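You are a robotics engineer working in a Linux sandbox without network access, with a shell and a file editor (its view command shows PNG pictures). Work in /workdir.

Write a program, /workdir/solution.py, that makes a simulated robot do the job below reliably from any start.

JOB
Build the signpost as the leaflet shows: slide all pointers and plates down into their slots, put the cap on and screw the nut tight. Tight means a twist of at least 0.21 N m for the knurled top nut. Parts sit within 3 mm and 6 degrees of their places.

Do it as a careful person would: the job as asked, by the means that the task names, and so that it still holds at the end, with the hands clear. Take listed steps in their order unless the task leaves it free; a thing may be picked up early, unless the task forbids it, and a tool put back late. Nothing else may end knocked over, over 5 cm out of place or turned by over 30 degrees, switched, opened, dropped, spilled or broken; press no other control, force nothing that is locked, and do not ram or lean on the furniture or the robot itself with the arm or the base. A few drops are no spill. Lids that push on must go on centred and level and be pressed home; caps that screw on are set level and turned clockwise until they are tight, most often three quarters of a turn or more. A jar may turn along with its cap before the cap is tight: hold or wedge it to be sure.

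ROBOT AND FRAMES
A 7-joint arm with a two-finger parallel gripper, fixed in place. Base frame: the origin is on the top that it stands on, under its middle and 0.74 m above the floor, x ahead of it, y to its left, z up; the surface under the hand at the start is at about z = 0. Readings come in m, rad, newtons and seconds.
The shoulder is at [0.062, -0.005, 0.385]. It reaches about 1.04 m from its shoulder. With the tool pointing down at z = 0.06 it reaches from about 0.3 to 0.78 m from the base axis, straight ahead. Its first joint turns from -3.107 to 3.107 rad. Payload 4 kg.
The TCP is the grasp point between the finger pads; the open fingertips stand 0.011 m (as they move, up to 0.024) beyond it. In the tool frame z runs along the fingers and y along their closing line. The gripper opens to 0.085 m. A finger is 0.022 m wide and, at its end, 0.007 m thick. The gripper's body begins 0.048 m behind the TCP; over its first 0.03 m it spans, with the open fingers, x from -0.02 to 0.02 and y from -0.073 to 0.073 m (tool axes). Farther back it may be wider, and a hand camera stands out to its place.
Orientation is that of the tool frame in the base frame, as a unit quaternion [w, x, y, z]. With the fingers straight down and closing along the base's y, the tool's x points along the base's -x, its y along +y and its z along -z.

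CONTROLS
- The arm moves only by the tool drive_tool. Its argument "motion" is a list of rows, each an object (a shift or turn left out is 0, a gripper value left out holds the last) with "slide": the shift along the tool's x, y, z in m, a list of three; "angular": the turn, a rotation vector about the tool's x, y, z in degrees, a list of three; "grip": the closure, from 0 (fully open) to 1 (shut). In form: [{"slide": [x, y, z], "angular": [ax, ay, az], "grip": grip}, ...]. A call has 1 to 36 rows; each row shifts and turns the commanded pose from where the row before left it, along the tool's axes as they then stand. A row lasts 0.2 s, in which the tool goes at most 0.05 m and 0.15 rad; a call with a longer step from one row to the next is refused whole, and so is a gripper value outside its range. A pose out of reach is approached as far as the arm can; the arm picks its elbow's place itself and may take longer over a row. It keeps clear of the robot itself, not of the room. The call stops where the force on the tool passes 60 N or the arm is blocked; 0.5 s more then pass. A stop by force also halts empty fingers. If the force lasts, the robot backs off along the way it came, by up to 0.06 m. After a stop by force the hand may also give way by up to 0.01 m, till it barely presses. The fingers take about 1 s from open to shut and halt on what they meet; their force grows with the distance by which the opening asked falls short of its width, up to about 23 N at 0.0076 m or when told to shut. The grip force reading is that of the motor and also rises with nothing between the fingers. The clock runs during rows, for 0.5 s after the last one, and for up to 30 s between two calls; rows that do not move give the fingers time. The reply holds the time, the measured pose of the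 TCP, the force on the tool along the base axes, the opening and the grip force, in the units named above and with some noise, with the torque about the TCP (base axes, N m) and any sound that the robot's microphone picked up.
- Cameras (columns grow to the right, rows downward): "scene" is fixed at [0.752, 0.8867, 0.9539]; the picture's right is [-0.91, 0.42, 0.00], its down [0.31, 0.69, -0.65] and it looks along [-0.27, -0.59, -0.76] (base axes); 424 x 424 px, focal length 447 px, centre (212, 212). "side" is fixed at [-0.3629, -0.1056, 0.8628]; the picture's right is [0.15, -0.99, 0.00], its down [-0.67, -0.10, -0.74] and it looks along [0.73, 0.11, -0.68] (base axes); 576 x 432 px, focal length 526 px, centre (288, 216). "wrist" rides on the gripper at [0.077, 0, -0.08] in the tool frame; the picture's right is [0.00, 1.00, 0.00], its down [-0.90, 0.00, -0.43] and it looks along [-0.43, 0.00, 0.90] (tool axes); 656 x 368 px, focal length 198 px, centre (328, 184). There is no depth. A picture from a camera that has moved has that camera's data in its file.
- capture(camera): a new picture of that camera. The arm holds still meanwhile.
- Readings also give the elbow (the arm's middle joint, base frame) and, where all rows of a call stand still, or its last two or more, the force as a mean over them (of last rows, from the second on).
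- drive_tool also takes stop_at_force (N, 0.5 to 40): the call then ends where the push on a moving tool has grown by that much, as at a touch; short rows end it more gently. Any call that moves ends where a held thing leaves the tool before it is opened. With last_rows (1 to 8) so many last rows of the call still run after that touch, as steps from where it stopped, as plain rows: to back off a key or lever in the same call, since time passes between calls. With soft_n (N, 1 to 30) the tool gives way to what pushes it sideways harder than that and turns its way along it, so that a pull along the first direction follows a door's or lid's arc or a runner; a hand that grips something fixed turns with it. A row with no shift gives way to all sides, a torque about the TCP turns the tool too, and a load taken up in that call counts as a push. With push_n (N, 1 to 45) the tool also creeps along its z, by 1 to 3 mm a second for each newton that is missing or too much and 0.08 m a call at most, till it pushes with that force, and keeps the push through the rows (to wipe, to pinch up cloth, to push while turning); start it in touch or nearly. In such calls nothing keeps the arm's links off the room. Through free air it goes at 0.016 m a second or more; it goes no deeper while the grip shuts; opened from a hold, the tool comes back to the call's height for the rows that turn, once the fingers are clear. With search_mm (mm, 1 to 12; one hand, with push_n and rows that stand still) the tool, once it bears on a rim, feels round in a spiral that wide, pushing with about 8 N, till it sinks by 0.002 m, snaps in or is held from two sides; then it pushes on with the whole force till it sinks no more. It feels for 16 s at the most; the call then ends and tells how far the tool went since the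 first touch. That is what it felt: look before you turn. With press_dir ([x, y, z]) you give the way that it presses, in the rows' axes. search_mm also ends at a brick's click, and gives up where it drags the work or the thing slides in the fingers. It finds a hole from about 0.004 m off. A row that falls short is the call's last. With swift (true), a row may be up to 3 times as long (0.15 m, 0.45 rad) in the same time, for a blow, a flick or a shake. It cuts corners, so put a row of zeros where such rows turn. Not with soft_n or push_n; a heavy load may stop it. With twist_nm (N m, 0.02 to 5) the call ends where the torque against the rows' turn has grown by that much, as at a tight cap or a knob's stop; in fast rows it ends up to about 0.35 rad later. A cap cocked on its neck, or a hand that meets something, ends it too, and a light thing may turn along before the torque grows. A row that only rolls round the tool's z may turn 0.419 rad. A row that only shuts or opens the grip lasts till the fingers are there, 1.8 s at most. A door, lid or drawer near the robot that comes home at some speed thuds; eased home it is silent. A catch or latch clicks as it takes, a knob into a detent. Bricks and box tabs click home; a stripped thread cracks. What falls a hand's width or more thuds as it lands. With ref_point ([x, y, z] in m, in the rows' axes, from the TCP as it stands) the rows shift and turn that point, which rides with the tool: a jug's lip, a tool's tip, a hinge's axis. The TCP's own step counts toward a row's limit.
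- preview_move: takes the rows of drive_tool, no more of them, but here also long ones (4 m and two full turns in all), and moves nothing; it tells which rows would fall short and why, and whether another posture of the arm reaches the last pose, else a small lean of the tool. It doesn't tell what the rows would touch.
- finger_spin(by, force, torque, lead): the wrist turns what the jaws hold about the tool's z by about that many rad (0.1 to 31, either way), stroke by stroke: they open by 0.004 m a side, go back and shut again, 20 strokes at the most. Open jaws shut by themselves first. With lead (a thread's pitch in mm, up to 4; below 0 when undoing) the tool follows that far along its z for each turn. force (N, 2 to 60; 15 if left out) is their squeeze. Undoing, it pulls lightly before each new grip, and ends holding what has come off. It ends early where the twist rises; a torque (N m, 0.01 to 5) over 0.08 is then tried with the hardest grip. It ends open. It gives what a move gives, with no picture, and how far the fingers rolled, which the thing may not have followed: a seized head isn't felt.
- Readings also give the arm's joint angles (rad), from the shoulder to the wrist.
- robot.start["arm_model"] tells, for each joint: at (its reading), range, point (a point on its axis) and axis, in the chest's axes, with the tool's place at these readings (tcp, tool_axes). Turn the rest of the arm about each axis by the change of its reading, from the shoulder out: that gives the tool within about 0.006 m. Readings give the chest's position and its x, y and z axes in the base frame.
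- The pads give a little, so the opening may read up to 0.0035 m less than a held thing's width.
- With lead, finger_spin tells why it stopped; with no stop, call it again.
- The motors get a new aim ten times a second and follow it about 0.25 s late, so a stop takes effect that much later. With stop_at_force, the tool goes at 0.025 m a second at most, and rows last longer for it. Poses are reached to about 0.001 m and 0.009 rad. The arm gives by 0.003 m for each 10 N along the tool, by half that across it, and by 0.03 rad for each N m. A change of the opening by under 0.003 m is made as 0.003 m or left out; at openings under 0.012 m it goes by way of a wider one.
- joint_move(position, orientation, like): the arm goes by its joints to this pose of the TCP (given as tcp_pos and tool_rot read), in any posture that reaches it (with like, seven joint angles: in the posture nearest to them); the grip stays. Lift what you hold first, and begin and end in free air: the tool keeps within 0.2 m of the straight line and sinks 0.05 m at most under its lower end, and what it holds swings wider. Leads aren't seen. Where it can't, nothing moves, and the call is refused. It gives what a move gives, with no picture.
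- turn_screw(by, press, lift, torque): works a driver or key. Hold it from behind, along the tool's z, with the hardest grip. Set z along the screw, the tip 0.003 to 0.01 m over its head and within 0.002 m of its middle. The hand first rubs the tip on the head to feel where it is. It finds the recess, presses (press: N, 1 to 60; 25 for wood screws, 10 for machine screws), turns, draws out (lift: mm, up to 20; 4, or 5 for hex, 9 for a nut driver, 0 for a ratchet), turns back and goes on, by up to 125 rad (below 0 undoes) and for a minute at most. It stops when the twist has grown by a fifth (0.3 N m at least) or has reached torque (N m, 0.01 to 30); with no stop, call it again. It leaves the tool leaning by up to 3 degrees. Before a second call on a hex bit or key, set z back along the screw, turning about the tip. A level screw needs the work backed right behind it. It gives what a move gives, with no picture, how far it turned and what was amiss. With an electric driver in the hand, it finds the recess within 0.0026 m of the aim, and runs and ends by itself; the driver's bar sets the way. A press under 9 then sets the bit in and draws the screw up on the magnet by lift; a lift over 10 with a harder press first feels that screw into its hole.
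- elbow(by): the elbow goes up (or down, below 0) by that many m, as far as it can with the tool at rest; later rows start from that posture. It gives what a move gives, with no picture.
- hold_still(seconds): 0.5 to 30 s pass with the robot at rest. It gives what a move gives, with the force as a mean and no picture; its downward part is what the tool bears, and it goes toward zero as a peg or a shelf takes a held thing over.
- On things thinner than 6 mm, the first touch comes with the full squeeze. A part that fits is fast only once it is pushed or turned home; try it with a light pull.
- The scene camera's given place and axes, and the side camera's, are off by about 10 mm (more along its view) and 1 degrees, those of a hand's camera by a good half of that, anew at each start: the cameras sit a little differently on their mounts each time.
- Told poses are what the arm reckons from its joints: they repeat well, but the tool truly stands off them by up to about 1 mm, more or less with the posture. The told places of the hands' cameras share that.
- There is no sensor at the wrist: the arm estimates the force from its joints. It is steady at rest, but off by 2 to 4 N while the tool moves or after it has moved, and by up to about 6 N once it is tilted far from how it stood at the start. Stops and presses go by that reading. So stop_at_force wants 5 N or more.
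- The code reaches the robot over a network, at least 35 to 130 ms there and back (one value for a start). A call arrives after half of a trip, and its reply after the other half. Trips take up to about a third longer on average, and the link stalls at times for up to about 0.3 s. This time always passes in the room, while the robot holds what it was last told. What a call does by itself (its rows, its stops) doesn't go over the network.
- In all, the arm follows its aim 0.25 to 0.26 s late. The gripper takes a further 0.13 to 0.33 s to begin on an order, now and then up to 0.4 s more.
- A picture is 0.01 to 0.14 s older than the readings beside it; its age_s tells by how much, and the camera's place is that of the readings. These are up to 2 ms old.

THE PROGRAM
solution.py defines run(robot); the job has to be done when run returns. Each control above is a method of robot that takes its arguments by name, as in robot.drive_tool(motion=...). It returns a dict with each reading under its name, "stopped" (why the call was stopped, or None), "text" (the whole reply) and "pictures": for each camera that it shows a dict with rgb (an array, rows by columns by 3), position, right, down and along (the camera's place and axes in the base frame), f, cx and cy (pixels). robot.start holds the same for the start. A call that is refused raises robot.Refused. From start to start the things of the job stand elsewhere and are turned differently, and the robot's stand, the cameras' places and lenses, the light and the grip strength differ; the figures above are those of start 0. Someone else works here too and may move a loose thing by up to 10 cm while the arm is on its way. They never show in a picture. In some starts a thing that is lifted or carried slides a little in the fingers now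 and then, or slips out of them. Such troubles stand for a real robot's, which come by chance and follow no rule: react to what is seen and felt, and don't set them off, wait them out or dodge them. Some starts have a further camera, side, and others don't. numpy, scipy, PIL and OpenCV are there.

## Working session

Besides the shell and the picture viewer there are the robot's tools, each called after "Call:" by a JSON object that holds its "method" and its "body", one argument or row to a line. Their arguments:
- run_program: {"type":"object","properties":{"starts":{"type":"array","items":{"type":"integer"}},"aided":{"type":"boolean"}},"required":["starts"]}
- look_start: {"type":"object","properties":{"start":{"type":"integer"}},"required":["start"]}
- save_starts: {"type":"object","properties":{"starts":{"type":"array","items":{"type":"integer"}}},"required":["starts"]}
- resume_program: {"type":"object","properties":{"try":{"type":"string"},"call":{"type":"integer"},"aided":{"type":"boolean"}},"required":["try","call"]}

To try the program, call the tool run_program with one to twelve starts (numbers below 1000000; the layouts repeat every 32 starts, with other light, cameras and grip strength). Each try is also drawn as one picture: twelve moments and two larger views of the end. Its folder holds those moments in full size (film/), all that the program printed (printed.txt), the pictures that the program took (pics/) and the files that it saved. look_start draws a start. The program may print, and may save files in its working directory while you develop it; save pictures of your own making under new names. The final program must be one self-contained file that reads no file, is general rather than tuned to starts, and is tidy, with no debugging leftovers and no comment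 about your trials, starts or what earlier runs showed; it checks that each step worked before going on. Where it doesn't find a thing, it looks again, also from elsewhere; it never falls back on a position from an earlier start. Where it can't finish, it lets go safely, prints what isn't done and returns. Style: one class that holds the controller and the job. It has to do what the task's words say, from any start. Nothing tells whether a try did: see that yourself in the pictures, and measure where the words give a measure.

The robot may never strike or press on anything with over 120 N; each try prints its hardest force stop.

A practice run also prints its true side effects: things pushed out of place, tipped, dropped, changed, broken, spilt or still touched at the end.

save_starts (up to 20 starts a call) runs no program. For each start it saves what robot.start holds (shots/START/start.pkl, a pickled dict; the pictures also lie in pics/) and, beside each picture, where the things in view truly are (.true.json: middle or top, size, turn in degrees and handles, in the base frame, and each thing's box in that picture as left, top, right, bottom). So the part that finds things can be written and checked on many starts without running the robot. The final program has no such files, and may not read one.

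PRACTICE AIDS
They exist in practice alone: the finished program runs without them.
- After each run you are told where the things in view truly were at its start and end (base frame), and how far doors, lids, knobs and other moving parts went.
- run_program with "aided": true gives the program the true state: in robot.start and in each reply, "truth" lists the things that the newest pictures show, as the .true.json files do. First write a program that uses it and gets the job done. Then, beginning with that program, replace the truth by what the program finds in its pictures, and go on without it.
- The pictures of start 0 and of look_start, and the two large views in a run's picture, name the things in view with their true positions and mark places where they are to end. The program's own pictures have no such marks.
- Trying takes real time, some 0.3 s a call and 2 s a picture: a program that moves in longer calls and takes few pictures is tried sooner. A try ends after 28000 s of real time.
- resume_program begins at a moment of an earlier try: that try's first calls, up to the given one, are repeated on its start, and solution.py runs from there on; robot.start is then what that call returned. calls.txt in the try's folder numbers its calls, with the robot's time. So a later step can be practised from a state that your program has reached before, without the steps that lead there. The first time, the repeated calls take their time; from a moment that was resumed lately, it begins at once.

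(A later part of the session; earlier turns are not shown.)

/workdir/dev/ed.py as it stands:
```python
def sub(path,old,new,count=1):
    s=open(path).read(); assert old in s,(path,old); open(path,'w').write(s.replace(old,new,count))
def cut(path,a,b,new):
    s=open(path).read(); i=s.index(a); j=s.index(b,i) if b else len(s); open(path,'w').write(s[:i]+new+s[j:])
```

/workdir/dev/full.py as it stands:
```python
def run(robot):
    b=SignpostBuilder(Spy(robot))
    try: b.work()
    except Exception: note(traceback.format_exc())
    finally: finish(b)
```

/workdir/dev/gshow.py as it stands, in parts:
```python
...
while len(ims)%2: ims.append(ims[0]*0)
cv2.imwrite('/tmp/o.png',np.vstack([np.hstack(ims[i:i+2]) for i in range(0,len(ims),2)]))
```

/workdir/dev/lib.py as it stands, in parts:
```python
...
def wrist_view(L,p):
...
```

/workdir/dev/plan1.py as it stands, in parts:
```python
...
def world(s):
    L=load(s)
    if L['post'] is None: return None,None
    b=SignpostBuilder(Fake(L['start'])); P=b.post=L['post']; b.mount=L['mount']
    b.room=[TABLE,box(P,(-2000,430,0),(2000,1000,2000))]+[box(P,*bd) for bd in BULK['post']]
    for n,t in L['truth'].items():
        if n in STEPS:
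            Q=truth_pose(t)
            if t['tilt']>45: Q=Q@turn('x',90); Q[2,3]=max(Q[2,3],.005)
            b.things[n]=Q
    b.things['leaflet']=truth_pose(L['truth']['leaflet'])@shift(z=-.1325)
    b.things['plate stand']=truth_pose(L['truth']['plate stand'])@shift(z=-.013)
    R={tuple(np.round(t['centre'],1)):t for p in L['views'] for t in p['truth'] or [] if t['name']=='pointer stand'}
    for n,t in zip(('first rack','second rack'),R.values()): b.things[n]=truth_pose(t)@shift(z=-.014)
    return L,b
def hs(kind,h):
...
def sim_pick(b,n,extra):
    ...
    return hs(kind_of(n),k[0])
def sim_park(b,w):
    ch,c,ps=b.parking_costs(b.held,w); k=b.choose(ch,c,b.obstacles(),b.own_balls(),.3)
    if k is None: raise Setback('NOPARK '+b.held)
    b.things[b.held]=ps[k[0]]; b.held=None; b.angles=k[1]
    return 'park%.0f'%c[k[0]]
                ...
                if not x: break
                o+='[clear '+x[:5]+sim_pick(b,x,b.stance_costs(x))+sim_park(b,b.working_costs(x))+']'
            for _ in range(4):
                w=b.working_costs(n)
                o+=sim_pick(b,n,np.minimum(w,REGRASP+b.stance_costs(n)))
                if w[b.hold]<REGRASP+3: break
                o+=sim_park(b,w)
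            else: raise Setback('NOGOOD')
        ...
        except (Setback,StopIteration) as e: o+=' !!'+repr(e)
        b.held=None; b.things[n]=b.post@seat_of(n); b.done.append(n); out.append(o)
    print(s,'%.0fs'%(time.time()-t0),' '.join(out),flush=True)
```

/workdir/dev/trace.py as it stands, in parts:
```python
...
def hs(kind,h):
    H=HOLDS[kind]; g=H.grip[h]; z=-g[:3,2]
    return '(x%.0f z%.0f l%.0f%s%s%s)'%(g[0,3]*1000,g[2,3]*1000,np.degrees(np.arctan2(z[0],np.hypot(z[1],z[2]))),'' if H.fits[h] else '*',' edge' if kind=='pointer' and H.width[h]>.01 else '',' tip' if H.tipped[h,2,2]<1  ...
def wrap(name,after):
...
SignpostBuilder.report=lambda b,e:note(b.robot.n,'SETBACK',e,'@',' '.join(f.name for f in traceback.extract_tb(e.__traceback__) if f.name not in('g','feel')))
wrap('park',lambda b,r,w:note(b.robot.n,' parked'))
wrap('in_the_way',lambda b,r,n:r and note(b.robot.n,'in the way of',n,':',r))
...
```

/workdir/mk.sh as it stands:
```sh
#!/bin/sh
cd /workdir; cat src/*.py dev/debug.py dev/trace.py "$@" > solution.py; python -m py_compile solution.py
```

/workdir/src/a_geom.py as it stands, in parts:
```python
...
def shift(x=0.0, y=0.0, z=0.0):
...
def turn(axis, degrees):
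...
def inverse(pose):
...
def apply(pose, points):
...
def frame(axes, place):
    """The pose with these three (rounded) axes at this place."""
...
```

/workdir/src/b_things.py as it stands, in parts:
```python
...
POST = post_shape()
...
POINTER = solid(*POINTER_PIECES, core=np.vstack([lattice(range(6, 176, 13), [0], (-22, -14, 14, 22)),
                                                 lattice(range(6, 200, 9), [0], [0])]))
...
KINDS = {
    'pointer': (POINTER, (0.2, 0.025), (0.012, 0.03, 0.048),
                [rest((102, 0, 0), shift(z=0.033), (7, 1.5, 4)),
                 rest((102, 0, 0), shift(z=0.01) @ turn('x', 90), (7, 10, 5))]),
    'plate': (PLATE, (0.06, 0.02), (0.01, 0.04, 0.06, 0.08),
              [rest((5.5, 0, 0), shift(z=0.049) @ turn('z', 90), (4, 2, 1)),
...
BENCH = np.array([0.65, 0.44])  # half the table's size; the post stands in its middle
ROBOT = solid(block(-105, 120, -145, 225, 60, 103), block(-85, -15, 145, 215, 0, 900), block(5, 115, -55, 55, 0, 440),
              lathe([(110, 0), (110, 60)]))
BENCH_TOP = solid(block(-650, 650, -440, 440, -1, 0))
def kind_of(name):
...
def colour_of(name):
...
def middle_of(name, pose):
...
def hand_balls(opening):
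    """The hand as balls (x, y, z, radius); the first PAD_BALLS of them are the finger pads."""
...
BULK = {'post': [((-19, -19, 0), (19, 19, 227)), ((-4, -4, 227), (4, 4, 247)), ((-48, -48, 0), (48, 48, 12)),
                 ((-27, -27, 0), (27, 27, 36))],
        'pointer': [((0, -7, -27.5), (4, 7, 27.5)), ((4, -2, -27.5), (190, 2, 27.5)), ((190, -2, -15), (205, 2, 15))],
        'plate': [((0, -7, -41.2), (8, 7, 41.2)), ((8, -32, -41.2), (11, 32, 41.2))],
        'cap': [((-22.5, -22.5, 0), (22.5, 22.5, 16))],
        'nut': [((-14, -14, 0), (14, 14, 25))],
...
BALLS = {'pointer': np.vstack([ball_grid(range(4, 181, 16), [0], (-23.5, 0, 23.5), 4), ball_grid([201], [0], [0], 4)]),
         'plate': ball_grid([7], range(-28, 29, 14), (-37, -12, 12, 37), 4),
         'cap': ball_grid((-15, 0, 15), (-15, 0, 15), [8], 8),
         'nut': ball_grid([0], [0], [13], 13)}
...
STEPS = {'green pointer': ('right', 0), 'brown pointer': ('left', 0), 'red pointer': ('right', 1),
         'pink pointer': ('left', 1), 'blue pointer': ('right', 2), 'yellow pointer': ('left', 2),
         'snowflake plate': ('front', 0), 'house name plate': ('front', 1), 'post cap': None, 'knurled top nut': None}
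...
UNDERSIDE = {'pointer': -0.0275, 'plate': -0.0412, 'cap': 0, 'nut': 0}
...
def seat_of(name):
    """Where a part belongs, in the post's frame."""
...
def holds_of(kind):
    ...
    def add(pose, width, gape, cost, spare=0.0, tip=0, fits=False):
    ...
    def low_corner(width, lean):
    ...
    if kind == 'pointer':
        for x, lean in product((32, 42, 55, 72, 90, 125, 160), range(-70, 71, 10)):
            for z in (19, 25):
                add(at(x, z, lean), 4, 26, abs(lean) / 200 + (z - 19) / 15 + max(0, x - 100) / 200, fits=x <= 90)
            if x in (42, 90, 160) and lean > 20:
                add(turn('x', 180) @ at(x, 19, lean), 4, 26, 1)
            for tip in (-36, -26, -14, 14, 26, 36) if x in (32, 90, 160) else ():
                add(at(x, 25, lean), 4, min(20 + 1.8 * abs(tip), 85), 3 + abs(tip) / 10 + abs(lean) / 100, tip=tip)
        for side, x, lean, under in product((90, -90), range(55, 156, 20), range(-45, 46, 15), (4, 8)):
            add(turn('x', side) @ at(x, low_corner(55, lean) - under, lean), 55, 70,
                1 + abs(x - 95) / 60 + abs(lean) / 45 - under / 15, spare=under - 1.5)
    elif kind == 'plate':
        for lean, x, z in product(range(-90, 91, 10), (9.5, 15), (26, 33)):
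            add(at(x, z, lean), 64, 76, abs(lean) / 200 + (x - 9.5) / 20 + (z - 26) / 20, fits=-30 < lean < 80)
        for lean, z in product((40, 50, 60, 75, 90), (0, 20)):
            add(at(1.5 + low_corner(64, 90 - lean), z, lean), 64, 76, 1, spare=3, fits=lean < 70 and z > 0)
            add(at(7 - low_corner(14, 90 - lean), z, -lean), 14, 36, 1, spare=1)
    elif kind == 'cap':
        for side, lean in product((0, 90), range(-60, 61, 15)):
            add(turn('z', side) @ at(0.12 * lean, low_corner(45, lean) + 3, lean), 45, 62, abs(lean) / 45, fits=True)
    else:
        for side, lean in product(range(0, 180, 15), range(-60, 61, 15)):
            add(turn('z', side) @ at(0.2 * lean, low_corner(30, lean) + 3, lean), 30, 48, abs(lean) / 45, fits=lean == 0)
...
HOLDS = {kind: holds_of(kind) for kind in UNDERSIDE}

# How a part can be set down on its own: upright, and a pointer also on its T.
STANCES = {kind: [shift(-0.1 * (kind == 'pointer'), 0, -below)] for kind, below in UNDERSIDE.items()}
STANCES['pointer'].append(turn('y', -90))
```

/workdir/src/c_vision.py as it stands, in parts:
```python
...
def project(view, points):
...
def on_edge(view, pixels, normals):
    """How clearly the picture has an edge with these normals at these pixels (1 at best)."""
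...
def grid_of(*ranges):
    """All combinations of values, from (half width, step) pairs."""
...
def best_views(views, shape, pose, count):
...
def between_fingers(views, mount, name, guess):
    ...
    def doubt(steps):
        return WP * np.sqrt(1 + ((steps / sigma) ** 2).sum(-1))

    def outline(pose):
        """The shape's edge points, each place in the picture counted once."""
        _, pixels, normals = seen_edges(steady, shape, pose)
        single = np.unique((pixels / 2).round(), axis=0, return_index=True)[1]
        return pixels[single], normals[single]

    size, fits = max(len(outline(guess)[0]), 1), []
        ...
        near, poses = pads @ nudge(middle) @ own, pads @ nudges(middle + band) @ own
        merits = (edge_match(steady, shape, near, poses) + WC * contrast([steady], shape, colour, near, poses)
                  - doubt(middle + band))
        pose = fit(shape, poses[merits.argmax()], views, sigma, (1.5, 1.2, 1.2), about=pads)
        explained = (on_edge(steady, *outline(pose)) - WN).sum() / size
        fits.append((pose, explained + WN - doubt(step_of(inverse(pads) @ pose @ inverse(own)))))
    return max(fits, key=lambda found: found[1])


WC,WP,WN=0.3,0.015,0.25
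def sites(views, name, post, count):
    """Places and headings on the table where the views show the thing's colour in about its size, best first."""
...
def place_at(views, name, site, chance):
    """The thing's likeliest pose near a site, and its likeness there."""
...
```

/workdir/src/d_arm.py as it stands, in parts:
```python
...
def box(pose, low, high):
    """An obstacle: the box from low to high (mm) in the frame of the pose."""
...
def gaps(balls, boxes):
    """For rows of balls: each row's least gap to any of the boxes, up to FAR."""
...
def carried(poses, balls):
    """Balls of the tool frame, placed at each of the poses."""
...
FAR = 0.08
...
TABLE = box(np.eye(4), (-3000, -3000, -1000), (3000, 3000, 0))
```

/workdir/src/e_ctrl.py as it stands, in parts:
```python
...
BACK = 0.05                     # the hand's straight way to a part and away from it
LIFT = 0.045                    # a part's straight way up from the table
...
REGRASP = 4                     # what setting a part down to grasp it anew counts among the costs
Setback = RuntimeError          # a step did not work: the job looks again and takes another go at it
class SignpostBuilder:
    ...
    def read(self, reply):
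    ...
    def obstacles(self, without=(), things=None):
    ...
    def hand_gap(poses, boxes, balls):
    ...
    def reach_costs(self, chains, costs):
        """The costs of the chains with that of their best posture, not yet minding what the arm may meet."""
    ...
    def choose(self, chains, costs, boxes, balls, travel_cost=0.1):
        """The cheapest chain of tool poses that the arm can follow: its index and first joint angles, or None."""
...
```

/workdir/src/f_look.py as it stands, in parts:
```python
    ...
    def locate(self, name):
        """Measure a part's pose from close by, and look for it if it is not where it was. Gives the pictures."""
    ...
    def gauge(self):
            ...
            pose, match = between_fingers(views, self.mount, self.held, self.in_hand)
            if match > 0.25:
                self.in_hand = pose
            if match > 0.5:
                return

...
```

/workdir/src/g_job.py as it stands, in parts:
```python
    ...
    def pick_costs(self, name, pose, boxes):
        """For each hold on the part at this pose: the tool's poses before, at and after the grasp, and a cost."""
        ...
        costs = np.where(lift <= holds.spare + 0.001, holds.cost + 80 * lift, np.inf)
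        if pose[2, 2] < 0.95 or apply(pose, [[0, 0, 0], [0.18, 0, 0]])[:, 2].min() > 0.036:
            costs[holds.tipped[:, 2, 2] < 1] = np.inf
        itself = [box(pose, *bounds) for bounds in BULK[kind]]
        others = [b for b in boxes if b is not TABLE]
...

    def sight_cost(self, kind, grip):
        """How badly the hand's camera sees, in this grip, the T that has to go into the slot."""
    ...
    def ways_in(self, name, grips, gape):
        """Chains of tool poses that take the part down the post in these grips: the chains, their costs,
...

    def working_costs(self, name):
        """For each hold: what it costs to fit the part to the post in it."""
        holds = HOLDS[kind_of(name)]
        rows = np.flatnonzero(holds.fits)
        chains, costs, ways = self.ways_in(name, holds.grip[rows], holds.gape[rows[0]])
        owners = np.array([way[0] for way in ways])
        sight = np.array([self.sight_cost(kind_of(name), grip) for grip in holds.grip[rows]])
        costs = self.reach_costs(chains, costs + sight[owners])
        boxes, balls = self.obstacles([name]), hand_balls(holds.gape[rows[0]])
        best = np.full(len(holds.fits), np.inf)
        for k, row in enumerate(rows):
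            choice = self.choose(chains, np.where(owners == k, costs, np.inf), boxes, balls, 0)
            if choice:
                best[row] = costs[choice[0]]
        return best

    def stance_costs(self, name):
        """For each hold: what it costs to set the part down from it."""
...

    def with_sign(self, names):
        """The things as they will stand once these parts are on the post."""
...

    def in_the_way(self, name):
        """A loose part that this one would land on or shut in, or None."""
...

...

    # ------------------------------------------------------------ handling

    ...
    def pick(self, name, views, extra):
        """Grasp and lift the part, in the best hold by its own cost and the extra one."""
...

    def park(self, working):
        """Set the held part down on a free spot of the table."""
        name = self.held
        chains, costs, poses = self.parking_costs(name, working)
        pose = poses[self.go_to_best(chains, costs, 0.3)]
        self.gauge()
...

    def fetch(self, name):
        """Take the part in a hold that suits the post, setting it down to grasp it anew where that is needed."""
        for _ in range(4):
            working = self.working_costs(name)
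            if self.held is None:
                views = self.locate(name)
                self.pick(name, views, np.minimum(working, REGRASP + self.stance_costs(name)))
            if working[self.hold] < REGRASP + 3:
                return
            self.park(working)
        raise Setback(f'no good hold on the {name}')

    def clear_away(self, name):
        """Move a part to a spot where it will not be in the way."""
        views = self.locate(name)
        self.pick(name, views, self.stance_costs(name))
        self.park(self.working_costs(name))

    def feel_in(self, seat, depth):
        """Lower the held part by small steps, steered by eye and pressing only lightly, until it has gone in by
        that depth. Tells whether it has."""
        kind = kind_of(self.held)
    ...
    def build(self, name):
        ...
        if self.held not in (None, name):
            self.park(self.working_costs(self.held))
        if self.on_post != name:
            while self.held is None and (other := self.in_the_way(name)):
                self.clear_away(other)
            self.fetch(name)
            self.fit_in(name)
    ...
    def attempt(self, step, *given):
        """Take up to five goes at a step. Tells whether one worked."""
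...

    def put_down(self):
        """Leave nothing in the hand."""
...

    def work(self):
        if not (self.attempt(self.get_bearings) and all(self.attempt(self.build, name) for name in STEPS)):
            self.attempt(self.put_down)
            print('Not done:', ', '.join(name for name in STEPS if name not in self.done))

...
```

```bash
cd /workdir; export OMP_NUM_THREADS=1 OPENBLAS_NUM_THREADS=1
python - <<'E'
exec(open('dev/ed.py').read())
sub('src/c_vision.py',"WC,WP,WN=0.3,0.015,0.25\n","")
sub('src/c_vision.py',"return WP * np.sqrt","return 0.015 * np.sqrt")
sub('src/c_vision.py',"+ WC * contrast","+ 0.3 * contrast")
sub('src/c_vision.py',"""        explained = (on_edge(steady, *outline(pose)) - WN).sum() / size
        fits.append((pose, explained + WN - doubt""","""        explained = 0.25 + (on_edge(steady, *outline(pose)) - 0.25).sum() / size
        fits.append((pose, explained - doubt""")
sub('src/f_look.py',"""            if match > 0.25:
                self.in_hand = pose
            if match > 0.5:""","""            if match > 0.3:
                self.in_hand = pose
            if match > 0.45:""")
sub('dev/plan1.py',"b.mount=L['mount']","b.mount=frame([[0,1,0],[-.903,0,-.4297],[-.4297,0,.903]],[.077,0,-.08])")
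E
./mk.sh dev/full.py
(timeout 570 python dev/plan1.py "range(0,32,2)" > /tmp/p0.txt 2>&1 &  timeout 570 python dev/plan1.py "range(1,32,2)" > /tmp/p1.txt 2>&1; wait); sort -n /tmp/p0.txt /tmp/p1.txt | sed 's/ l/l/g' | cut -c1-330
```

```text
0 18s gre:[clear blue (x32l-0*)park0](x42l-0)75 bro:[clear pink (x90l-0)park1](x55l-20)100 red:(x42l10)25 pin:(x42l-0)25 blu:(x42l-0)0 yel:(x42l-0)0 sno:(x15l50)0 hou:(x15l30)0 pos:(x0l0)0 knu:(x0l-0)0
1 21s gre:(x55l-20)100 bro:[clear snowf(x10l-0)park0][clear house(x10l-0)park0](x42l-0)75 red:(x42l10)25 pin:(x32l10)12 blu:(x55l20)park0(x42l-0)0 yel:(x42l-0)0 sno:(x15l30)50 hou:(x15l30)0 pos:(x0l-0)0 knu:(x0l-0)0
2 16s gre:[clear blue (x90l-0*)park1](x42l-0)75 bro:(x42l10)75 red:(x55l-20)50 pin:(x125l50*)park1(x42l-0)25 blu:(x42l-0)0 yel:(x42l-0)0 sno:(x15l30)50 hou:(x15l30)0 pos:(x-0l-0)0 knu:(x0l-0)0
3 26s gre:[clear knurl(x0l0)park0](x42l-0)75 bro:[clear pink (x72l10*)park1] !!RuntimeError('NOHOLD brown pointer') red:(x42l-0)25 pin:(x42l-0)25 blu:(x42l-0)0 yel:(x115l-0* edge)park8(x160l60*)park0(x55l-20)0 sno:(x15l-10)100 hou:(x15l-20)25 pos:(x0l-0)0 knu:(x0l0)0
4 17s gre:[clear pink (x160l10*)park1](x42l-0)75 bro:(x42l-0)75 red:(x55l-10)50 pin:(x42l-0)25 blu:(x72l-10*)park0(x42l-0)0 yel:(x42l-0)0 sno:(x15l30)50 hou:(x15l30)0 pos:(x0l-0)0 knu:(x0l-0)0
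5 26s gre:(x42l10)75 bro:(x55l-20)100 red:(x42l10)25 pin:(x90l20*)park2(x42l-0)50 blu:(x135l-0* edge)park8(x95l15* edge)park8(x95l15* edge)park8(x95l15* edge)park8 !!RuntimeError('NOGOOD') yel:(x42l-0)0 sno:(x15l50)0 hou:(x15l30)0 pos:(x0l0)0 knu:(x-3l-14*)park1(x0l-0)0
6 24s gre:[clear yello(x135l-0* edge)park8](x42l10)75 bro:(x135l-0* edge)park8(x42l40)0 red:(x75l-0* edge)park8(x125l50*)park1(x42l10)25 pin:(x42l-0)25 blu:(x42l-0)0 yel:(x125l40*)park0(x42l-0)0 sno:(x15l50)0 hou:(x15l-0)0 pos: !!RuntimeError('NOHOLD post cap') knu:(x5l26*)park0(x0l0)0
7 26s gre:(x42l-0)75 bro:(x42l-0)75 red:(x32l10)12 pin:(x42l-0)25 blu:(x42l-0)0 yel:(x55l-10)0 sno:(x10l-10*)park2(x15l10)75 hou:(x10l-20*)park1(x15l10)0 pos:(x0l-0)0 knu:(x-1l-4*)park0(x0l-0)0
8 18s gre:[clear red p(x125l-0*)park1](x42l-0)75 bro:[clear knurl(x0l-0)park0](x42l-0)75 red:(x42l-0)25 pin:(x42l-0)25 blu:(x42l-0)0 yel:(x42l-0)0 sno:(x15l20)50 hou:(x15l20)0 pos:(x0l-0)0 knu:(x0l0)0
9 22s gre:[clear red p(x90l-0)park1](x32l10)75 bro:(x42l-0)75 red:(x42l-0)25 pin:(x42l-0)25 blu:(x155l15* edge)park8(x160l70*)park8(x160l70*)park8(x160l70*)park8 !!RuntimeError('NOGOOD') yel:(x42l-0)0 sno:(x15l20)50 hou:(x15l30)0 pos:(x-2l-15)0 knu:(x-6l-29*)park0(x0l-0)0
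10 20s gre:(x42l-0)75 bro:(x42l-0)75 red:(x42l-0)25 pin:(x160l60*)park1(x42l-0)25 blu:(x42l-0)0 yel:(x42l-0)0 sno:(x15l30)50 hou:(x15l10)0 pos:(x0l-0)0 knu:(x0l0)0
11 15s gre:[clear blue (x32l-20)park1](x160l-0*)park2(x42l10)75 bro:(x42l-0)75 red:(x42l-0)25 pin:(x42l10)25 blu:(x42l-0)0 yel:(x42l-0)0 sno:(x15l10)75 hou:(x10l20)0 pos:(x0l-0)0 knu:(x0l-0)0
12 21s gre:[clear red p(x55l-0)park1](x42l10)75 bro:(x90l20*)park3(x42l-0)100 red:(x42l10)25 pin:(x42l-0)50 blu:(x95l-0* edge)park8(x95l-0* edge)park8(x95l-0* edge)park8(x95l-0* edge)park8 !!RuntimeError('NOGOOD') yel:(x32l10)25 sno:(x15l50)0 hou:(x15l10)0 pos:(x-0l-0)0 knu:(x0l-0)0
14 30s gre:(x160l40*)park2(x42l10)75 bro:(x42l-0)75 red:(x95l15* edge)park8(x95l15* edge)park8(x95l15* edge)park8(x95l15* edge)park8 !!RuntimeError('NOGOOD') pin:(x95l-0* edge)park8(x42l40)0 blu:(x90l-0)park0(x42l-0)0 yel:(x72l20)0 sno:(x15l50)0 hou:(x15l20)0 pos:(x0l-0)0 knu:(x-5l-26*)park0(x0l0)0
15 21s gre:[clear brown(x90l10*)park2](x42l-0)75 bro:(x42l-0)75 red:(x55l-10)50 pin:(x90l-0)park1(x42l-0)25 blu:(x42l-0)0 yel:(x42l-0)0 sno:(x15l50)0 hou:(x15l30)0 pos:(x0l-0)0 knu:(x0l-0)0
16 29s gre:[clear blue (x90l20*)park0](x95l-0* edge)park8(x125l50*)park2(x42l-0)75 bro:(x42l-0)75 red:(x155l-0* edge)park8(x160l70*)park1(x42l-0)25 pin:(x42l-0)25 blu:(x42l-0)0 yel:(x72l20)0 sno:(x15l-0)100 hou:(x15l10)0 pos:(x0l-0)0 knu:(x-6l-29*)park0(x0l0)0
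17 16s gre:[clear knurl(x0l0)park0](x42l-0)75 bro:(x90l-0*)park2(x42l-0)75 red:(x72l-30)50 pin:(x42l-0)25 blu: !!RuntimeError('NOHOLD blue pointer') yel:(x55l-10)0 sno:(x15l50)0 hou:(x15l30)0 pos:(x0l0)0 knu:(x0l-0)0
18 24s gre:(x42l-0)75 bro:(x42l-0)75 red:(x55l-10)50 pin:(x42l10)25 blu:(x42l-10)0 yel:(x42l-0)0 sno:(x15l70)0 hou:(x10l80*)park1(x15l20)0 pos:(x0l-0)0 knu:(x1l4*)park0(x0l-0)0
19 18s gre:[clear knurl(x0l-0)park0] !!RuntimeError('NOHOLD green pointer') bro: !!RuntimeError('NOHOLD brown pointer') red:(x90l20)park2(x42l-0)25 pin:(x42l-0)25 blu:(x32l-10* tip)park1(x42l-0)0 yel:(x42l-0)0 sno:(x15l50)0 hou:(x15l30)0 pos:(x2l15)0 knu:(x0l-0)0
20 17s gre:[clear brown(x90l-0*)park2](x42l10)75 bro:(x42l-0)75 red: !!RuntimeError('NOHOLD red pointer') pin:(x42l10)25 blu:(x42l-0)0 yel:(x55l15* edge)park8(x42l40)0 sno:(x15l50)0 hou:(x15l-0)0 pos:(x0l-0)0 knu:(x0l-0)0
21 21s gre:[clear post (x0l-0)park0](x42l-0)75 bro:[clear pink (x42l-0*)park1](x55l-20)100 red:(x42l-0)25 pin:(x42l-0)25 blu:(x125l50*)park1(x42l-0)0 yel:(x42l-0)0 sno:(x15l30)50 hou:(x15l30)0 pos:(x0l-0)0 knu:(x0l-0)0
22 23s gre:[clear red p(x32l-0)park1](x42l-30*)park2(x42l-0)75 bro:(x42l-0)75 red:(x42l-0)25 pin:(x55l-50)park1(x42l-0)25 blu:(x160l-20* tip)park1(x42l-0)0 yel:(x42l-0)0 sno:(x15l50)0 hou:(x15l30)0 pos:(x0l-0)0 knu:(x0l0)0
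23 39s gre:(x160l30*)park3(x42l10)75 bro:[clear pink (x90l-40*)park5](x90l-0*)park5(x90l-0*)park5(x90l-0*)park5(x90l-0*)park5 !!RuntimeError('NOGOOD') red:(x42l10)25 pin:(x32l-0)park5(x32l-0)park5(x32l-0)park5(x32l-0)park5 !!RuntimeError('NOGOOD') blu:(x42l10)0 yel:(x72l-30)25 sno:(x15l50)0 hou:(x15l30)0 pos:(x-0l-0)0 knu:(x2l11
24 21s gre:[clear blue (x90l-0)park0](x42l-0)75 bro:(x42l-0)75 red:(x55l30)0 pin:(x125l40*)park1(x42l-0)25 blu:(x42l-0)0 yel:(x95l-0* edge)park8(x160l70*)park0(x42l-0)0 sno:(x15l50)0 hou:(x15l30)0 pos:(x0l-0)0 knu:(x3l14*)park0(x0l-0)0
25 23s gre:[clear post (x0l-0)park0](x42l-0)75 bro:(x42l-0)75 red:(x42l-0)25 pin:(x42l-0)25 blu:(x42l-0)0 yel:(x95l-0* edge)park8(x55l40)0 sno:(x15l20)50 hou:(x15l20)0 pos:(x0l-0)0 knu:(x6l30*)park0(x0l0)0
26 17s gre:[clear blue (x32l-0)park0](x55l-40*)park2(x42l-0)75 bro:(x42l10)75 red:(x72l-30)50 pin:(x42l-0)25 blu:(x42l-0)0 yel:(x90l10*)park0(x42l-0)0 sno:(x15l50)0 hou:(x15l10)0 pos:(x0l-0)0 knu: !!RuntimeError('NOHOLD knurled top nut')
27 14s gre:[clear yello(x32l-10)park0][clear post (x0l-0)park0](x42l10)75 bro:(x42l-0)75 red:(x55l-10)50 pin:(x160l-0* tip)park1(x42l10)25 blu:(x55l-10)0 yel:(x42l-0)0 sno:(x15l50)0 hou:(x15l30)0 pos:(x0l-0)0 knu:(x0l-0)0
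28 16s gre:(x42l-0)75 bro:(x42l10)75 red:(x42l-40)park1(x42l-0)25 pin:(x32l10)12 blu:(x55l-20)0 yel:(x42l-0)0 sno:(x15l30)50 hou:(x15l30)0 pos:(x0l-0)0 knu:(x1l4*)park0(x0l0)0
29 16s gre:(x125l20*)park2(x42l10)75 bro:(x90l20*)park3(x55l-20)100 red:(x42l-0)25 pin:(x90l10*)park3(x55l-20)50 blu:(x42l40)0 yel:(x55l-20)0 sno:(x15l50)0 hou:(x15l30)0 pos: !!RuntimeError('NOHOLD post cap') knu:(x0l0)0
30 13s gre:(x42l-0)75 bro:(x32l10)100 red:(x90l10)0 pin:(x42l-0)25 blu:(x42l-0)0 yel:(x42l-0)0 sno:(x15l50)0 hou:(x15l10)0 pos:(x0l-0)0 knu:(x0l-0)0
31 14s gre:(x42l10)75 bro:(x42l-0)75 red:(x42l-0)25 pin:(x32l10)12 blu:(x55l-30*)park1(x42l-0)0 yel:(x42l-0)0 sno:(x15l30)50 hou:(x15l30)0 pos: !!RuntimeError('NOHOLD post cap') knu: !!RuntimeError('NOHOLD knurled top nut')
```

```bash
cd /workdir; export OMP_NUM_THREADS=1 OPENBLAS_NUM_THREADS=1
cat > /tmp/s.py <<'E'
__name__='x'
exec(open('/workdir/dev/plan1.py').read())
for s,n in ((3,'brown pointer'),(6,'post cap'),(17,'blue pointer'),(19,'green pointer'),(19,'brown pointer'),(20,'red pointer'),(26,'knurled top nut'),(29,'post cap'),(31,'post cap'),(31,'knurled top nut')):
    L,b=world(s); P=b.things[n]; t=L['truth'][n]
    for m in list(STEPS)[:list(STEPS).index(n)]: b.things[m]=b.post@seat_of(m)
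    ch,c=b.pick_costs(n,P,b.obstacles([n])); ch0,c0=b.pick_costs(n,P,[TABLE]); r=b.reach_costs(ch,c); r0=b.reach_costs(ch,c0); st=b.stance_costs(n)
    k=b.choose(ch,c,b.obstacles(),hand_balls(.05))
    print(s,n,t['centre'],'r %.2f'%np.hypot(*t['centre'][:2]),'yaw',t['yaw'],'tilt',t['tilt'],'in post',apply(inverse(b.post),t['centre']).round(2),'free',np.isfinite(c0).sum(),np.isfinite(c).sum(),'reach',np.isfinite(r0).sum(),np.isfinite(r).sum(),np.isfinite(r+st).sum(),k and hs(kind_of(n),k[0]))
E
python /tmp/s.py; ls shots/3/pics shots/3
```

```text
3 brown pointer [0.18, 0.485, 0.005] r 0.52 yaw 136.0 tilt 90 in post [-0.42  0.13  0.  ] free 168 0 reach 168 0 0 None
6 post cap [0.751, 0.409, 0.008] r 0.86 yaw 122.0 tilt 0 in post [0.25 0.07 0.01] free 32 12 reach 7 0 0 None
17 blue pointer [0.702, -0.587, 0.019] r 0.92 yaw 70.0 tilt 81 in post [0.36 0.09 0.02] free 168 115 reach 0 0 0 None
19 green pointer [0.917, 0.5, 0.028] r 1.04 yaw 61.0 tilt 0 in post [ 0.45 -0.19  0.03] free 763 590 reach 23 0 0 None
19 brown pointer [0.483, 0.218, 0.01] r 0.53 yaw -143.0 tilt 83 in post [-0.05 -0.08  0.01] free 168 0 reach 144 0 0 None
20 red pointer [0.864, 0.232, 0.037] r 0.89 yaw -69.0 tilt 7 in post [ 0.36 -0.1   0.04] free 325 300 reach 0 0 0 None
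26 knurled top nut [0.861, 0.422, 0.013] r 0.96 yaw -163.0 tilt 0 in post [0.36 0.08 0.01] free 192 74 reach 13 1 1 None
29 post cap [0.155, 0.376, 0.008] r 0.41 yaw -124.0 tilt 0 in post [0.23 0.05 0.01] free 30 0 reach 26 0 0 None
31 post cap [0.662, 0.548, 0.008] r 0.86 yaw 2.0 tilt 0 in post [0.31 0.13 0.01] free 32 6 reach 10 1 1 None
31 knurled top nut [0.737, 0.597, 0.013] r 0.95 yaw 138.0 tilt 0 in post [0.39 0.11 0.01] free 192 96 reach 13 2 2 None
shots/3:
pics
start.pkl

shots/3/pics:
000_scene.json
000_scene.png
000_scene.true.json
000_side.json
000_side.png
000_side.true.json
000_wrist.json
000_wrist.png
000_wrist.true.json
```

```bash
cd /workdir; export OMP_NUM_THREADS=1 OPENBLAS_NUM_THREADS=1
cat > dev/map.py <<'E'
__name__='x'
exec(open('/workdir/dev/plan1.py').read())
def draw(b,size=520):
    im=np.full((size*2//3+30,size,3),235,np.uint8); k=size/1.36; inv=inverse(b.post)
    px=lambda p:(apply(inv,p)[...,:2]*[k,-k]+[size/2,size/3+15]).round().astype(np.int32)
    cols={'green':(0,160,0),'brown':(20,60,110),'red':(0,0,220),'pink':(180,100,255),'blue':(220,80,0),'yellow':(0,200,230),'orange':(0,130,255),'white':(255,255,255),'black':(0,0,0),'walnut':(120,150,180)}
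    def put(shape,P,c):
        for q in shape.corners: cv2.fillConvexPoly(im,cv2.convexHull(px(apply(P,q))),c)
    put(BENCH_TOP,b.post,(190,210,225)); put(ROBOT,np.eye(4),(90,90,90)); put(POST,b.post,(120,120,120))
    for n in sorted(b.things,key=lambda n:n in STEPS):
        put(KINDS[kind_of(n)][0],b.things[n],cols[colour_of(n)])
        if kind_of(n)=='pointer': cv2.circle(im,tuple(px(b.things[n][:3,3]).tolist()),3,cols[colour_of(n)],-1)
    for r in (.78,.9,1.0): cv2.circle(im,tuple(px(np.zeros(3)).tolist()),int(r*k),(150,150,150),1)
    return im
E
cat > /tmp/s.py <<'E'
exec(open('/workdir/dev/map.py').read())
rows=[]
for s,n in ((3,'brown pointer'),(17,'blue pointer'),(19,'green pointer'),(19,'brown pointer'),(20,'red pointer')):
    L,b=world(s); P=b.things[n]
    vs=[wrist_view(L,p) for p in L['views'] if p['cam']=='wrist']; vs=best_views(vs,POINTER,P,2); ims=[]
    for v in vs:
        q=project(v,apply(P,POINTER.core)); c=q.mean(0).astype(int); h=int(max(np.ptp(q,axis=0).max()*.75,40))
        im=cv2.copyMakeBorder(np.clip(v.rgb[...,::-1],0,255).astype(np.uint8),300,300,300,300,cv2.BORDER_CONSTANT)
        ims.append(cv2.resize(im[c[1]+300-h:c[1]+300+h,c[0]+300-h:c[0]+300+h],(290,290),interpolation=cv2.INTER_CUBIC))
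    m=draw(b,390); cv2.putText(m,str(s),(5,20),0,.7,(0,0,0),2)
    rows.append(np.hstack([m]+ims+[ims[0]*0]*(2-len(ims))))
cv2.imwrite('/tmp/o.png',np.vstack(rows))
E
python /tmp/s.py
```

```text
(no output)
```

View /tmp/o.png

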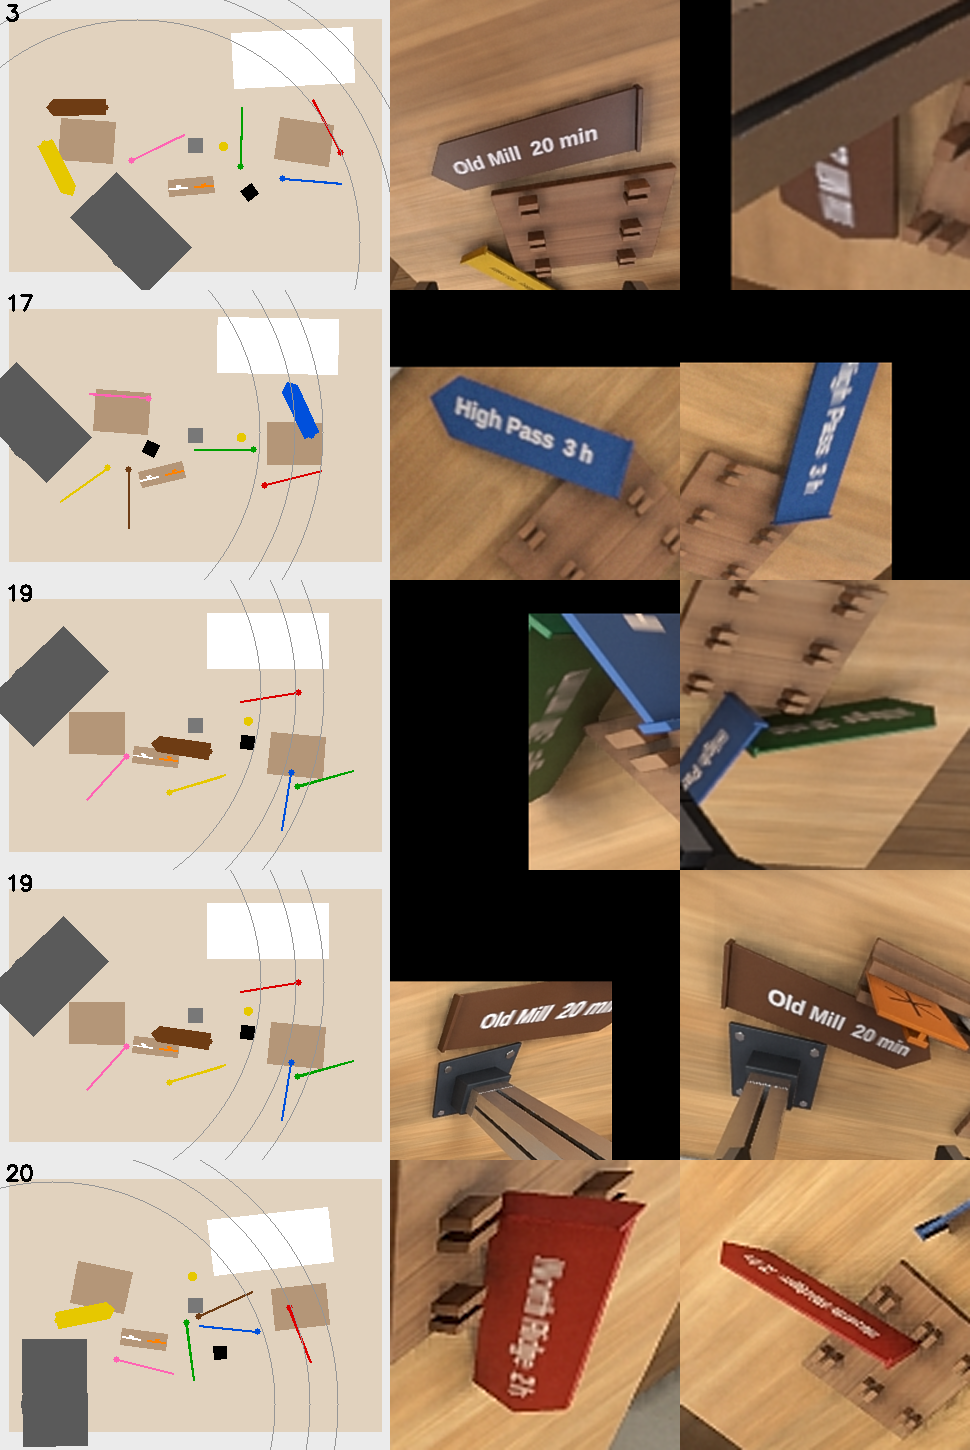

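```bash
cd /workdir; export OMP_NUM_THREADS=1 OPENBLAS_NUM_THREADS=1
python - <<'E'
exec(open('dev/ed.py').read())
sub('src/b_things.py',"""                1 + abs(x - 95) / 60 + abs(lean) / 45 - under / 15, spare=under - 1.5)
""","""                1 + abs(x - 95) / 60 + abs(lean) / 45 - under / 15, spare=under - 1.5)
        for side, lean in product((90, -90), range(-60, 61, 10)):
            add(turn('x', side) @ shift(0.00185) @ turn('z', 90) @ at(0, low_corner(3.7, lean) + 1.5, lean), 3.7, 16,
                5 + abs(lean) / 20)
""")
sub('src/b_things.py',"range(55, 156, 20), range(-45, 46, 15), (4, 8))","range(35, 176, 20), range(-45, 46, 15), (4, 8))")
cut('src/b_things.py',"# How a part can be set down",None,'''# How a part can be set down on its own, and what that costs: upright, and a pointer also on its T or flat.
STANCES = {kind: [(shift(-0.1 * (kind == 'pointer'), 0, -below), 0)] for kind, below in UNDERSIDE.items()}
STANCES['pointer'] += [(turn('y', -90), 2.5)] + [(shift(-0.1, 0, 0.007) @ turn('x', side), 6) for side in (90, -90)]
''')
sub('src/g_job.py',"""        if pose[2, 2] < 0.95 or apply(pose, [[0, 0, 0], [0.18, 0, 0]])[:, 2].min() > 0.036:
            costs[holds.tipped[:, 2, 2] < 1] = np.inf
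""","""        costs[holds.tipped[:, 2, 2] < 1] += np.inf if pose[2, 2] < 0.95 else 3 * (pose[2, 3] > 0.036)
""")
cut('src/g_job.py',"    def working_costs(","    def with_sign(",'''    def working_costs(self, name):
        """For each hold: how much more than in the best one it costs to fit the part to the post in it."""
        holds = HOLDS[kind_of(name)]
        rows = np.flatnonzero(holds.fits)
        chains, costs, ways = self.ways_in(name, holds.grip[rows], holds.gape[rows[0]])
        owners = np.array([way[0] for way in ways])
        sight = np.array([self.sight_cost(kind_of(name), grip) for grip in holds.grip[rows]])
        costs = self.reach_costs(chains, costs + sight[owners])
        boxes, balls = self.obstacles([name]), hand_balls(holds.gape[rows[0]])
        best = np.full(len(holds.fits), np.inf)
        for k, row in enumerate(rows):
            choice = self.choose(chains, np.where(owners == k, costs, np.inf), boxes, balls, 0)
            if choice:
                best[row] = costs[choice[0]]
        return best - min(best.min(), 100)

''')
sub('src/b_things.py',"""

# How a part can be set down""","""

# How a part can be set down""")
open('src/d_arm.py','a').write('''

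def stance_costs(kind):
    """For each stance and hold: what it costs to set the part down so from that hold."""
    holds, costs = HOLDS[kind], []
    for stance, cost in STANCES[kind]:
        gap = np.zeros(len(holds.gape))
        for gape in np.unique(holds.gape):
            rows = holds.gape == gape
            gap[rows] = gaps(carried(stance @ holds.grip[rows], hand_balls(gape)), [TABLE])
        slant = np.arccos(-(stance @ holds.grip)[:, 2, 2].clip(-1, 1))
        costs.append(np.where((gap > 0.001) & (slant < 1.65), cost + 0.3 * slant, np.inf))
    return np.array(costs)


SETTING_DOWN = {kind: stance_costs(kind) for kind in STANCES}
''')
cut('src/g_job.py',"    def in_the_way(","    # ------------------------------------------------------------ handling",'''    def ease_of(self, name, things):
        """How well the part can be picked up among these things: 2 well, 1 just, 0 not."""
        boxes = self.obstacles([name], things)
        chains, costs = self.pick_costs(name, self.things[name], boxes)
        costs += SETTING_DOWN[kind_of(name)].min(0)
        for ease, limit in ((2, 5), (1, np.inf)):
            if self.choose(chains, np.where(costs < limit, costs, np.inf), boxes, hand_balls(0.05), 0):
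                return ease
        return 0

    def in_the_way(self, name):
        """A loose part that bars the way to this one, or that this one would land on or shut in; else None."""
        loose = [other for other in STEPS if other not in (name, *self.done) and other in self.things]
        ease = {other: self.ease_of(other, self.things) for other in loose}
        after = self.with_sign([name])
        fall = [box(shift(z=up) @ after[name], *bounds) for up in (0, 0.05) for bounds in BULK[kind_of(name)]]
        for other in loose:
            under = gaps(carried(self.things[other][None], BALLS[kind_of(other)]), fall)[0] < 0.012
            if under or self.ease_of(other, after) < ease[other]:
                return self.barring(other) or other
        return self.barring(name)

    def barring(self, name):
        """A loose part that has to go before this one can be picked up, or None."""
        if name not in self.things or self.ease_of(name, self.things):
            return None
        loose = [other for other in STEPS if other not in (name, *self.done) and other in self.things]
        loose.sort(key=lambda other: np.linalg.norm(middle_of(other, self.things[other]) - middle_of(name, self.things[name])))
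        for gone in [[other] for other in loose] + [loose]:
            if self.ease_of(name, {other: pose for other, pose in self.things.items() if other not in gone}):
                return next((other for other in gone if self.ease_of(other, self.things)), None)
        return None

    def parking_costs(self, name, worth):
        """Ways to set the held part down where it can be taken up well, given the cost of each hold from then on:
        chains of tool poses, their costs, and the part's poses."""
        kind, grip = kind_of(name), inverse(self.in_hand)
        holds, stance = HOLDS[kind], STANCES[kind][SETTING_DOWN[kind][:, self.hold].argmin()][0]
        now = [b for b in self.obstacles() if b is not TABLE]
        others = now + self.obstacles(things=self.with_sign(list(STEPS)[:list(STEPS).index(name)]))[1:]
        spots = apply(self.post, np.insert(grid_of((BENCH[0] - 0.12, 0.05), (BENCH[1] - 0.12, 0.05)), 2, 0, axis=1))
        spots = spots[np.abs(np.linalg.norm(spots, axis=1) - 0.52) < 0.24]
        poses = np.array([shift(*spot) @ turn('z', t) @ stance for spot in spots for t in range(0, 360, 30)])
        room = self.hand_gap(poses, others, BALLS[kind])
        poses, room = poses[room > 0.025], room[room > 0.025]
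        at = poses @ grip
        chains = np.stack([shift(z=LIFT) @ at, at, at @ shift(z=-BACK)], 1)
        gap = np.min([self.hand_gap(chains[:, k], now, hand_balls(holds.gape[self.hold])) for k in range(3)], 0)
        way = np.linalg.norm(at[:, :3, 3] - self.tool[:3, 3], axis=1)
        costs = self.reach_costs(chains, np.where(gap > 0.012, 2 * (1 - room / FAR) + way, np.inf))
        worth = worth + self.pick_costs(name, shift(0.6) @ stance, [])[1]
        rows = np.argsort(worth)[:np.isfinite(worth).sum()]
        again = np.full(len(poses), 30.0)
        for row in [*rows[:10], *rows[10:66:7]]:
            at = poses @ holds.grip[row]
            clear = np.isfinite(costs) & (self.hand_gap(at, others, hand_balls(holds.gape[row])) > 0.015)
            again = np.minimum(again, self.reach_costs(np.stack([at @ shift(z=-BACK), at], 1),
                                                       np.where(clear, worth[row], np.inf)))
        return chains, costs + again, poses

    def hold_costs(self, name):
        """For each hold: what it costs from there to the post, with or without a new grasp on the way."""
        working = self.working_costs(name)
        return np.minimum(working, REGRASP + SETTING_DOWN[kind_of(name)].min(0)), working

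''')
sub('src/g_job.py',"""    def park(self, working):
        \"\"\"Set the held part down on a free spot of the table.\"\"\"
        name = self.held
        chains, costs, poses = self.parking_costs(name, working)
""","""    def park(self):
        \"\"\"Set the held part down on a free spot of the table.\"\"\"
        chains, costs, poses = self.parking_costs(self.held, self.hold_costs(self.held)[0])
""")
cut('src/g_job.py',"    def fetch(","    def feel_in(",'''    def fetch(self, name):
        """Take the part in a hold that suits the post, setting it down to grasp it anew where that is needed."""
        for _ in range(5):
            costs, working = self.hold_costs(name)
            if self.held is None:
                self.pick(name, self.locate(name), costs)
            if working[self.hold] < REGRASP + 1:
                return
            self.park()
        raise Setback(f'no good hold on the {name}')

    def make_way(self, name):
        """Move the parts that are in this one's way to free spots."""
        for _ in range(6):
            other = self.in_the_way(name)
            if other is None:
                return
            self.pick(other, self.locate(other), SETTING_DOWN[kind_of(other)].min(0))
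            self.park()

''')
sub('src/g_job.py',"        self.park(self.working_costs(name))\n        raise Setback(f'the {name} would","        self.park()\n        raise Setback(f'the {name} would")
sub('src/g_job.py',"""            self.park(self.working_costs(self.held))
        if self.on_post != name:
            while self.held is None and (other := self.in_the_way(name)):
                self.clear_away(other)
""","""            self.park()
        if self.on_post != name:
            if self.held is None:
                self.make_way(name)
""")
cut('src/g_job.py',"    def put_down(","    def work(","")
sub('src/g_job.py',"            self.attempt(self.put_down)\n","            self.attempt(lambda: self.held and self.park())\n")
sub('dev/trace.py',"wrap('park',lambda b,r,w:","wrap('park',lambda b,r:")
sub('dev/trace.py',"' edge' if kind=='pointer' and H.width[h]>.01 else ''","' edge' if kind=='pointer' and H.width[h]>.01 else ' T' if H.width[h]<.0039 else ''")
sub('dev/plan1.py',"' edge' if kind=='pointer' and H.width[h]>.01 else ''","' edge' if kind=='pointer' and H.width[h]>.01 else ' T' if H.width[h]<.0039 else ''")
sub('dev/plan1.py',"""def sim_park(b,w):
    ch,c,ps=b.parking_costs(b.held,w);""","""def sim_park(b):
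    ch,c,ps=b.parking_costs(b.held,b.hold_costs(b.held)[0]);""")
sub('dev/plan1.py',"sim_pick(b,x,b.stance_costs(x))+sim_park(b,b.working_costs(x))","sim_pick(b,x,SETTING_DOWN[kind_of(x)].min(0))+sim_park(b)")
sub('dev/plan1.py',"""                w=b.working_costs(n)
                o+=sim_pick(b,n,np.minimum(w,REGRASP+b.stance_costs(n)))
                if w[b.hold]<REGRASP+3: break
                o+=sim_park(b,w)""","""                hc,w=b.hold_costs(n)
                o+=sim_pick(b,n,hc)
                if w[b.hold]<REGRASP+1: break
                o+=sim_park(b)""")
sub('dev/plan1.py',"b.done.append(n); out.append(o)","b.done.append(n); out+=[o]*('park' in o or '!!' in o)")
sub('dev/plan1.py',"if t['tilt']>45: Q=Q@turn('x',90); Q[2,3]=max(Q[2,3],.005)","""if t['tilt']>45 or t['tilt']>3:
                vs=[wrist_view(L,p) for p in L['views'] if p['cam']=='wrist']; rng=np.random.default_rng(0)
                sc,R=place_at(vs,n,shift(*t['centre'][:2])@turn('z',t['yaw']),rng)
                Q=R@turn('x',180*(R[2,2]<-.7)) if np.linalg.norm(middle_of(n,R)-t['centre'])<.008 else Q@turn('x',90*(t['tilt']>45))""")
E
./mk.sh dev/full.py
(timeout 570 python dev/plan1.py "3,5,6,9,12,14" > /tmp/p0.txt 2>&1 &  timeout 570 python dev/plan1.py "17,19,20,23,26,29,31" > /tmp/p1.txt 2>&1; wait); sort -n /tmp/p0.txt /tmp/p1.txt | sed 's/ l/l/g' | cut -c1-420
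```

```text
3 62s gre:[clear knurl(x0l0)park0](x42l-0)75 bro:[clear pink (x72l10*)park0](x175l15* edge)park2(x42l40)0 yel:(x115l-0* edge)park4(x125l50*)park0(x42l-0)0
5 50s pin:(x90l20*)park0(x42l-0)50 blu:(x115l-0* edge)park4(x55l40)0 knu:(x-3l-14*)park0(x0l-0)0
6 57s bro:(x135l-0* edge)park2(x55l50)0 red:(x75l-0* edge)park5(x125l50*)park0(x42l-0)25 blu:[clear post (x0l0)park0](x42l-0)0 yel:(x135l-0* edge)park3(x42l40)0 knu:(x5l26*)park0(x0l0)0
9 51s gre:[clear red p(x90l-0)park1](x32l10)75 blu:(x2l0* T)park8(x95l-0* edge)park5(x42l40)0 knu:(x-6l-29*)park0(x0l-0)0
12 45s gre:[clear red p(x55l-0)park1](x42l10)75 blu:(x95l-0* edge)park3(x55l30)0
14 58s gre:(x160l40*)park1(x42l10)75 red:(x95l15* edge)park4(x90l-0*)park0(x42l-0)25 pin:(x95l-0* edge)park2(x42l40)0 blu:(x90l-0)park0(x42l-0)0 knu:(x-5l-26*)park0(x0l0)0
17 53s gre:[clear knurl(x0l0)park0](x42l-0)75 blu:(x2l0* T)park8(x95l-0* edge)park6(x32l40)park0(x42l-0)0
19 63s gre:[clear knurl(x0l-0)park0][clear blue (x90l-20* tip)park0](x32l-50* tip)park1(x42l-0)75 bro:(x2l-0* T)park8(x95l-0* edge)park3(x55l30)0 red:(x90l20)park1(x42l-0)25
20 51s gre:[clear brown(x90l-0*)park1](x42l10)75 red:(x90l-0* tip)park0(x42l-0)25 yel:(x135l15* edge)park3(x42l40)0
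23 57s gre:(x160l30*)park0(x42l10)75 bro:[clear pink (x90l-40*)park1](x55l50)0 knu:(x2l11*)park0(x0l-0)0
26 68s gre:[clear blue (x32l-0)park0](x55l-40*)park1(x42l-0)75 red:[clear knurl(x8l38*)park0](x72l-30)50 yel:(x90l10*)park0(x42l-0)0
29 51s gre:(x125l20*)park0(x42l10)75 bro:(x90l20*)park0(x55l-20)100 red:[clear post (x0l-0)park1](x42l-0)25 pin:(x90l10*)park0(x55l-20)50
31 50s blu:[clear post (x-0l-0)park0][clear knurl(x-2l-11*)park0](x55l-30*)park1(x42l-0)0
```

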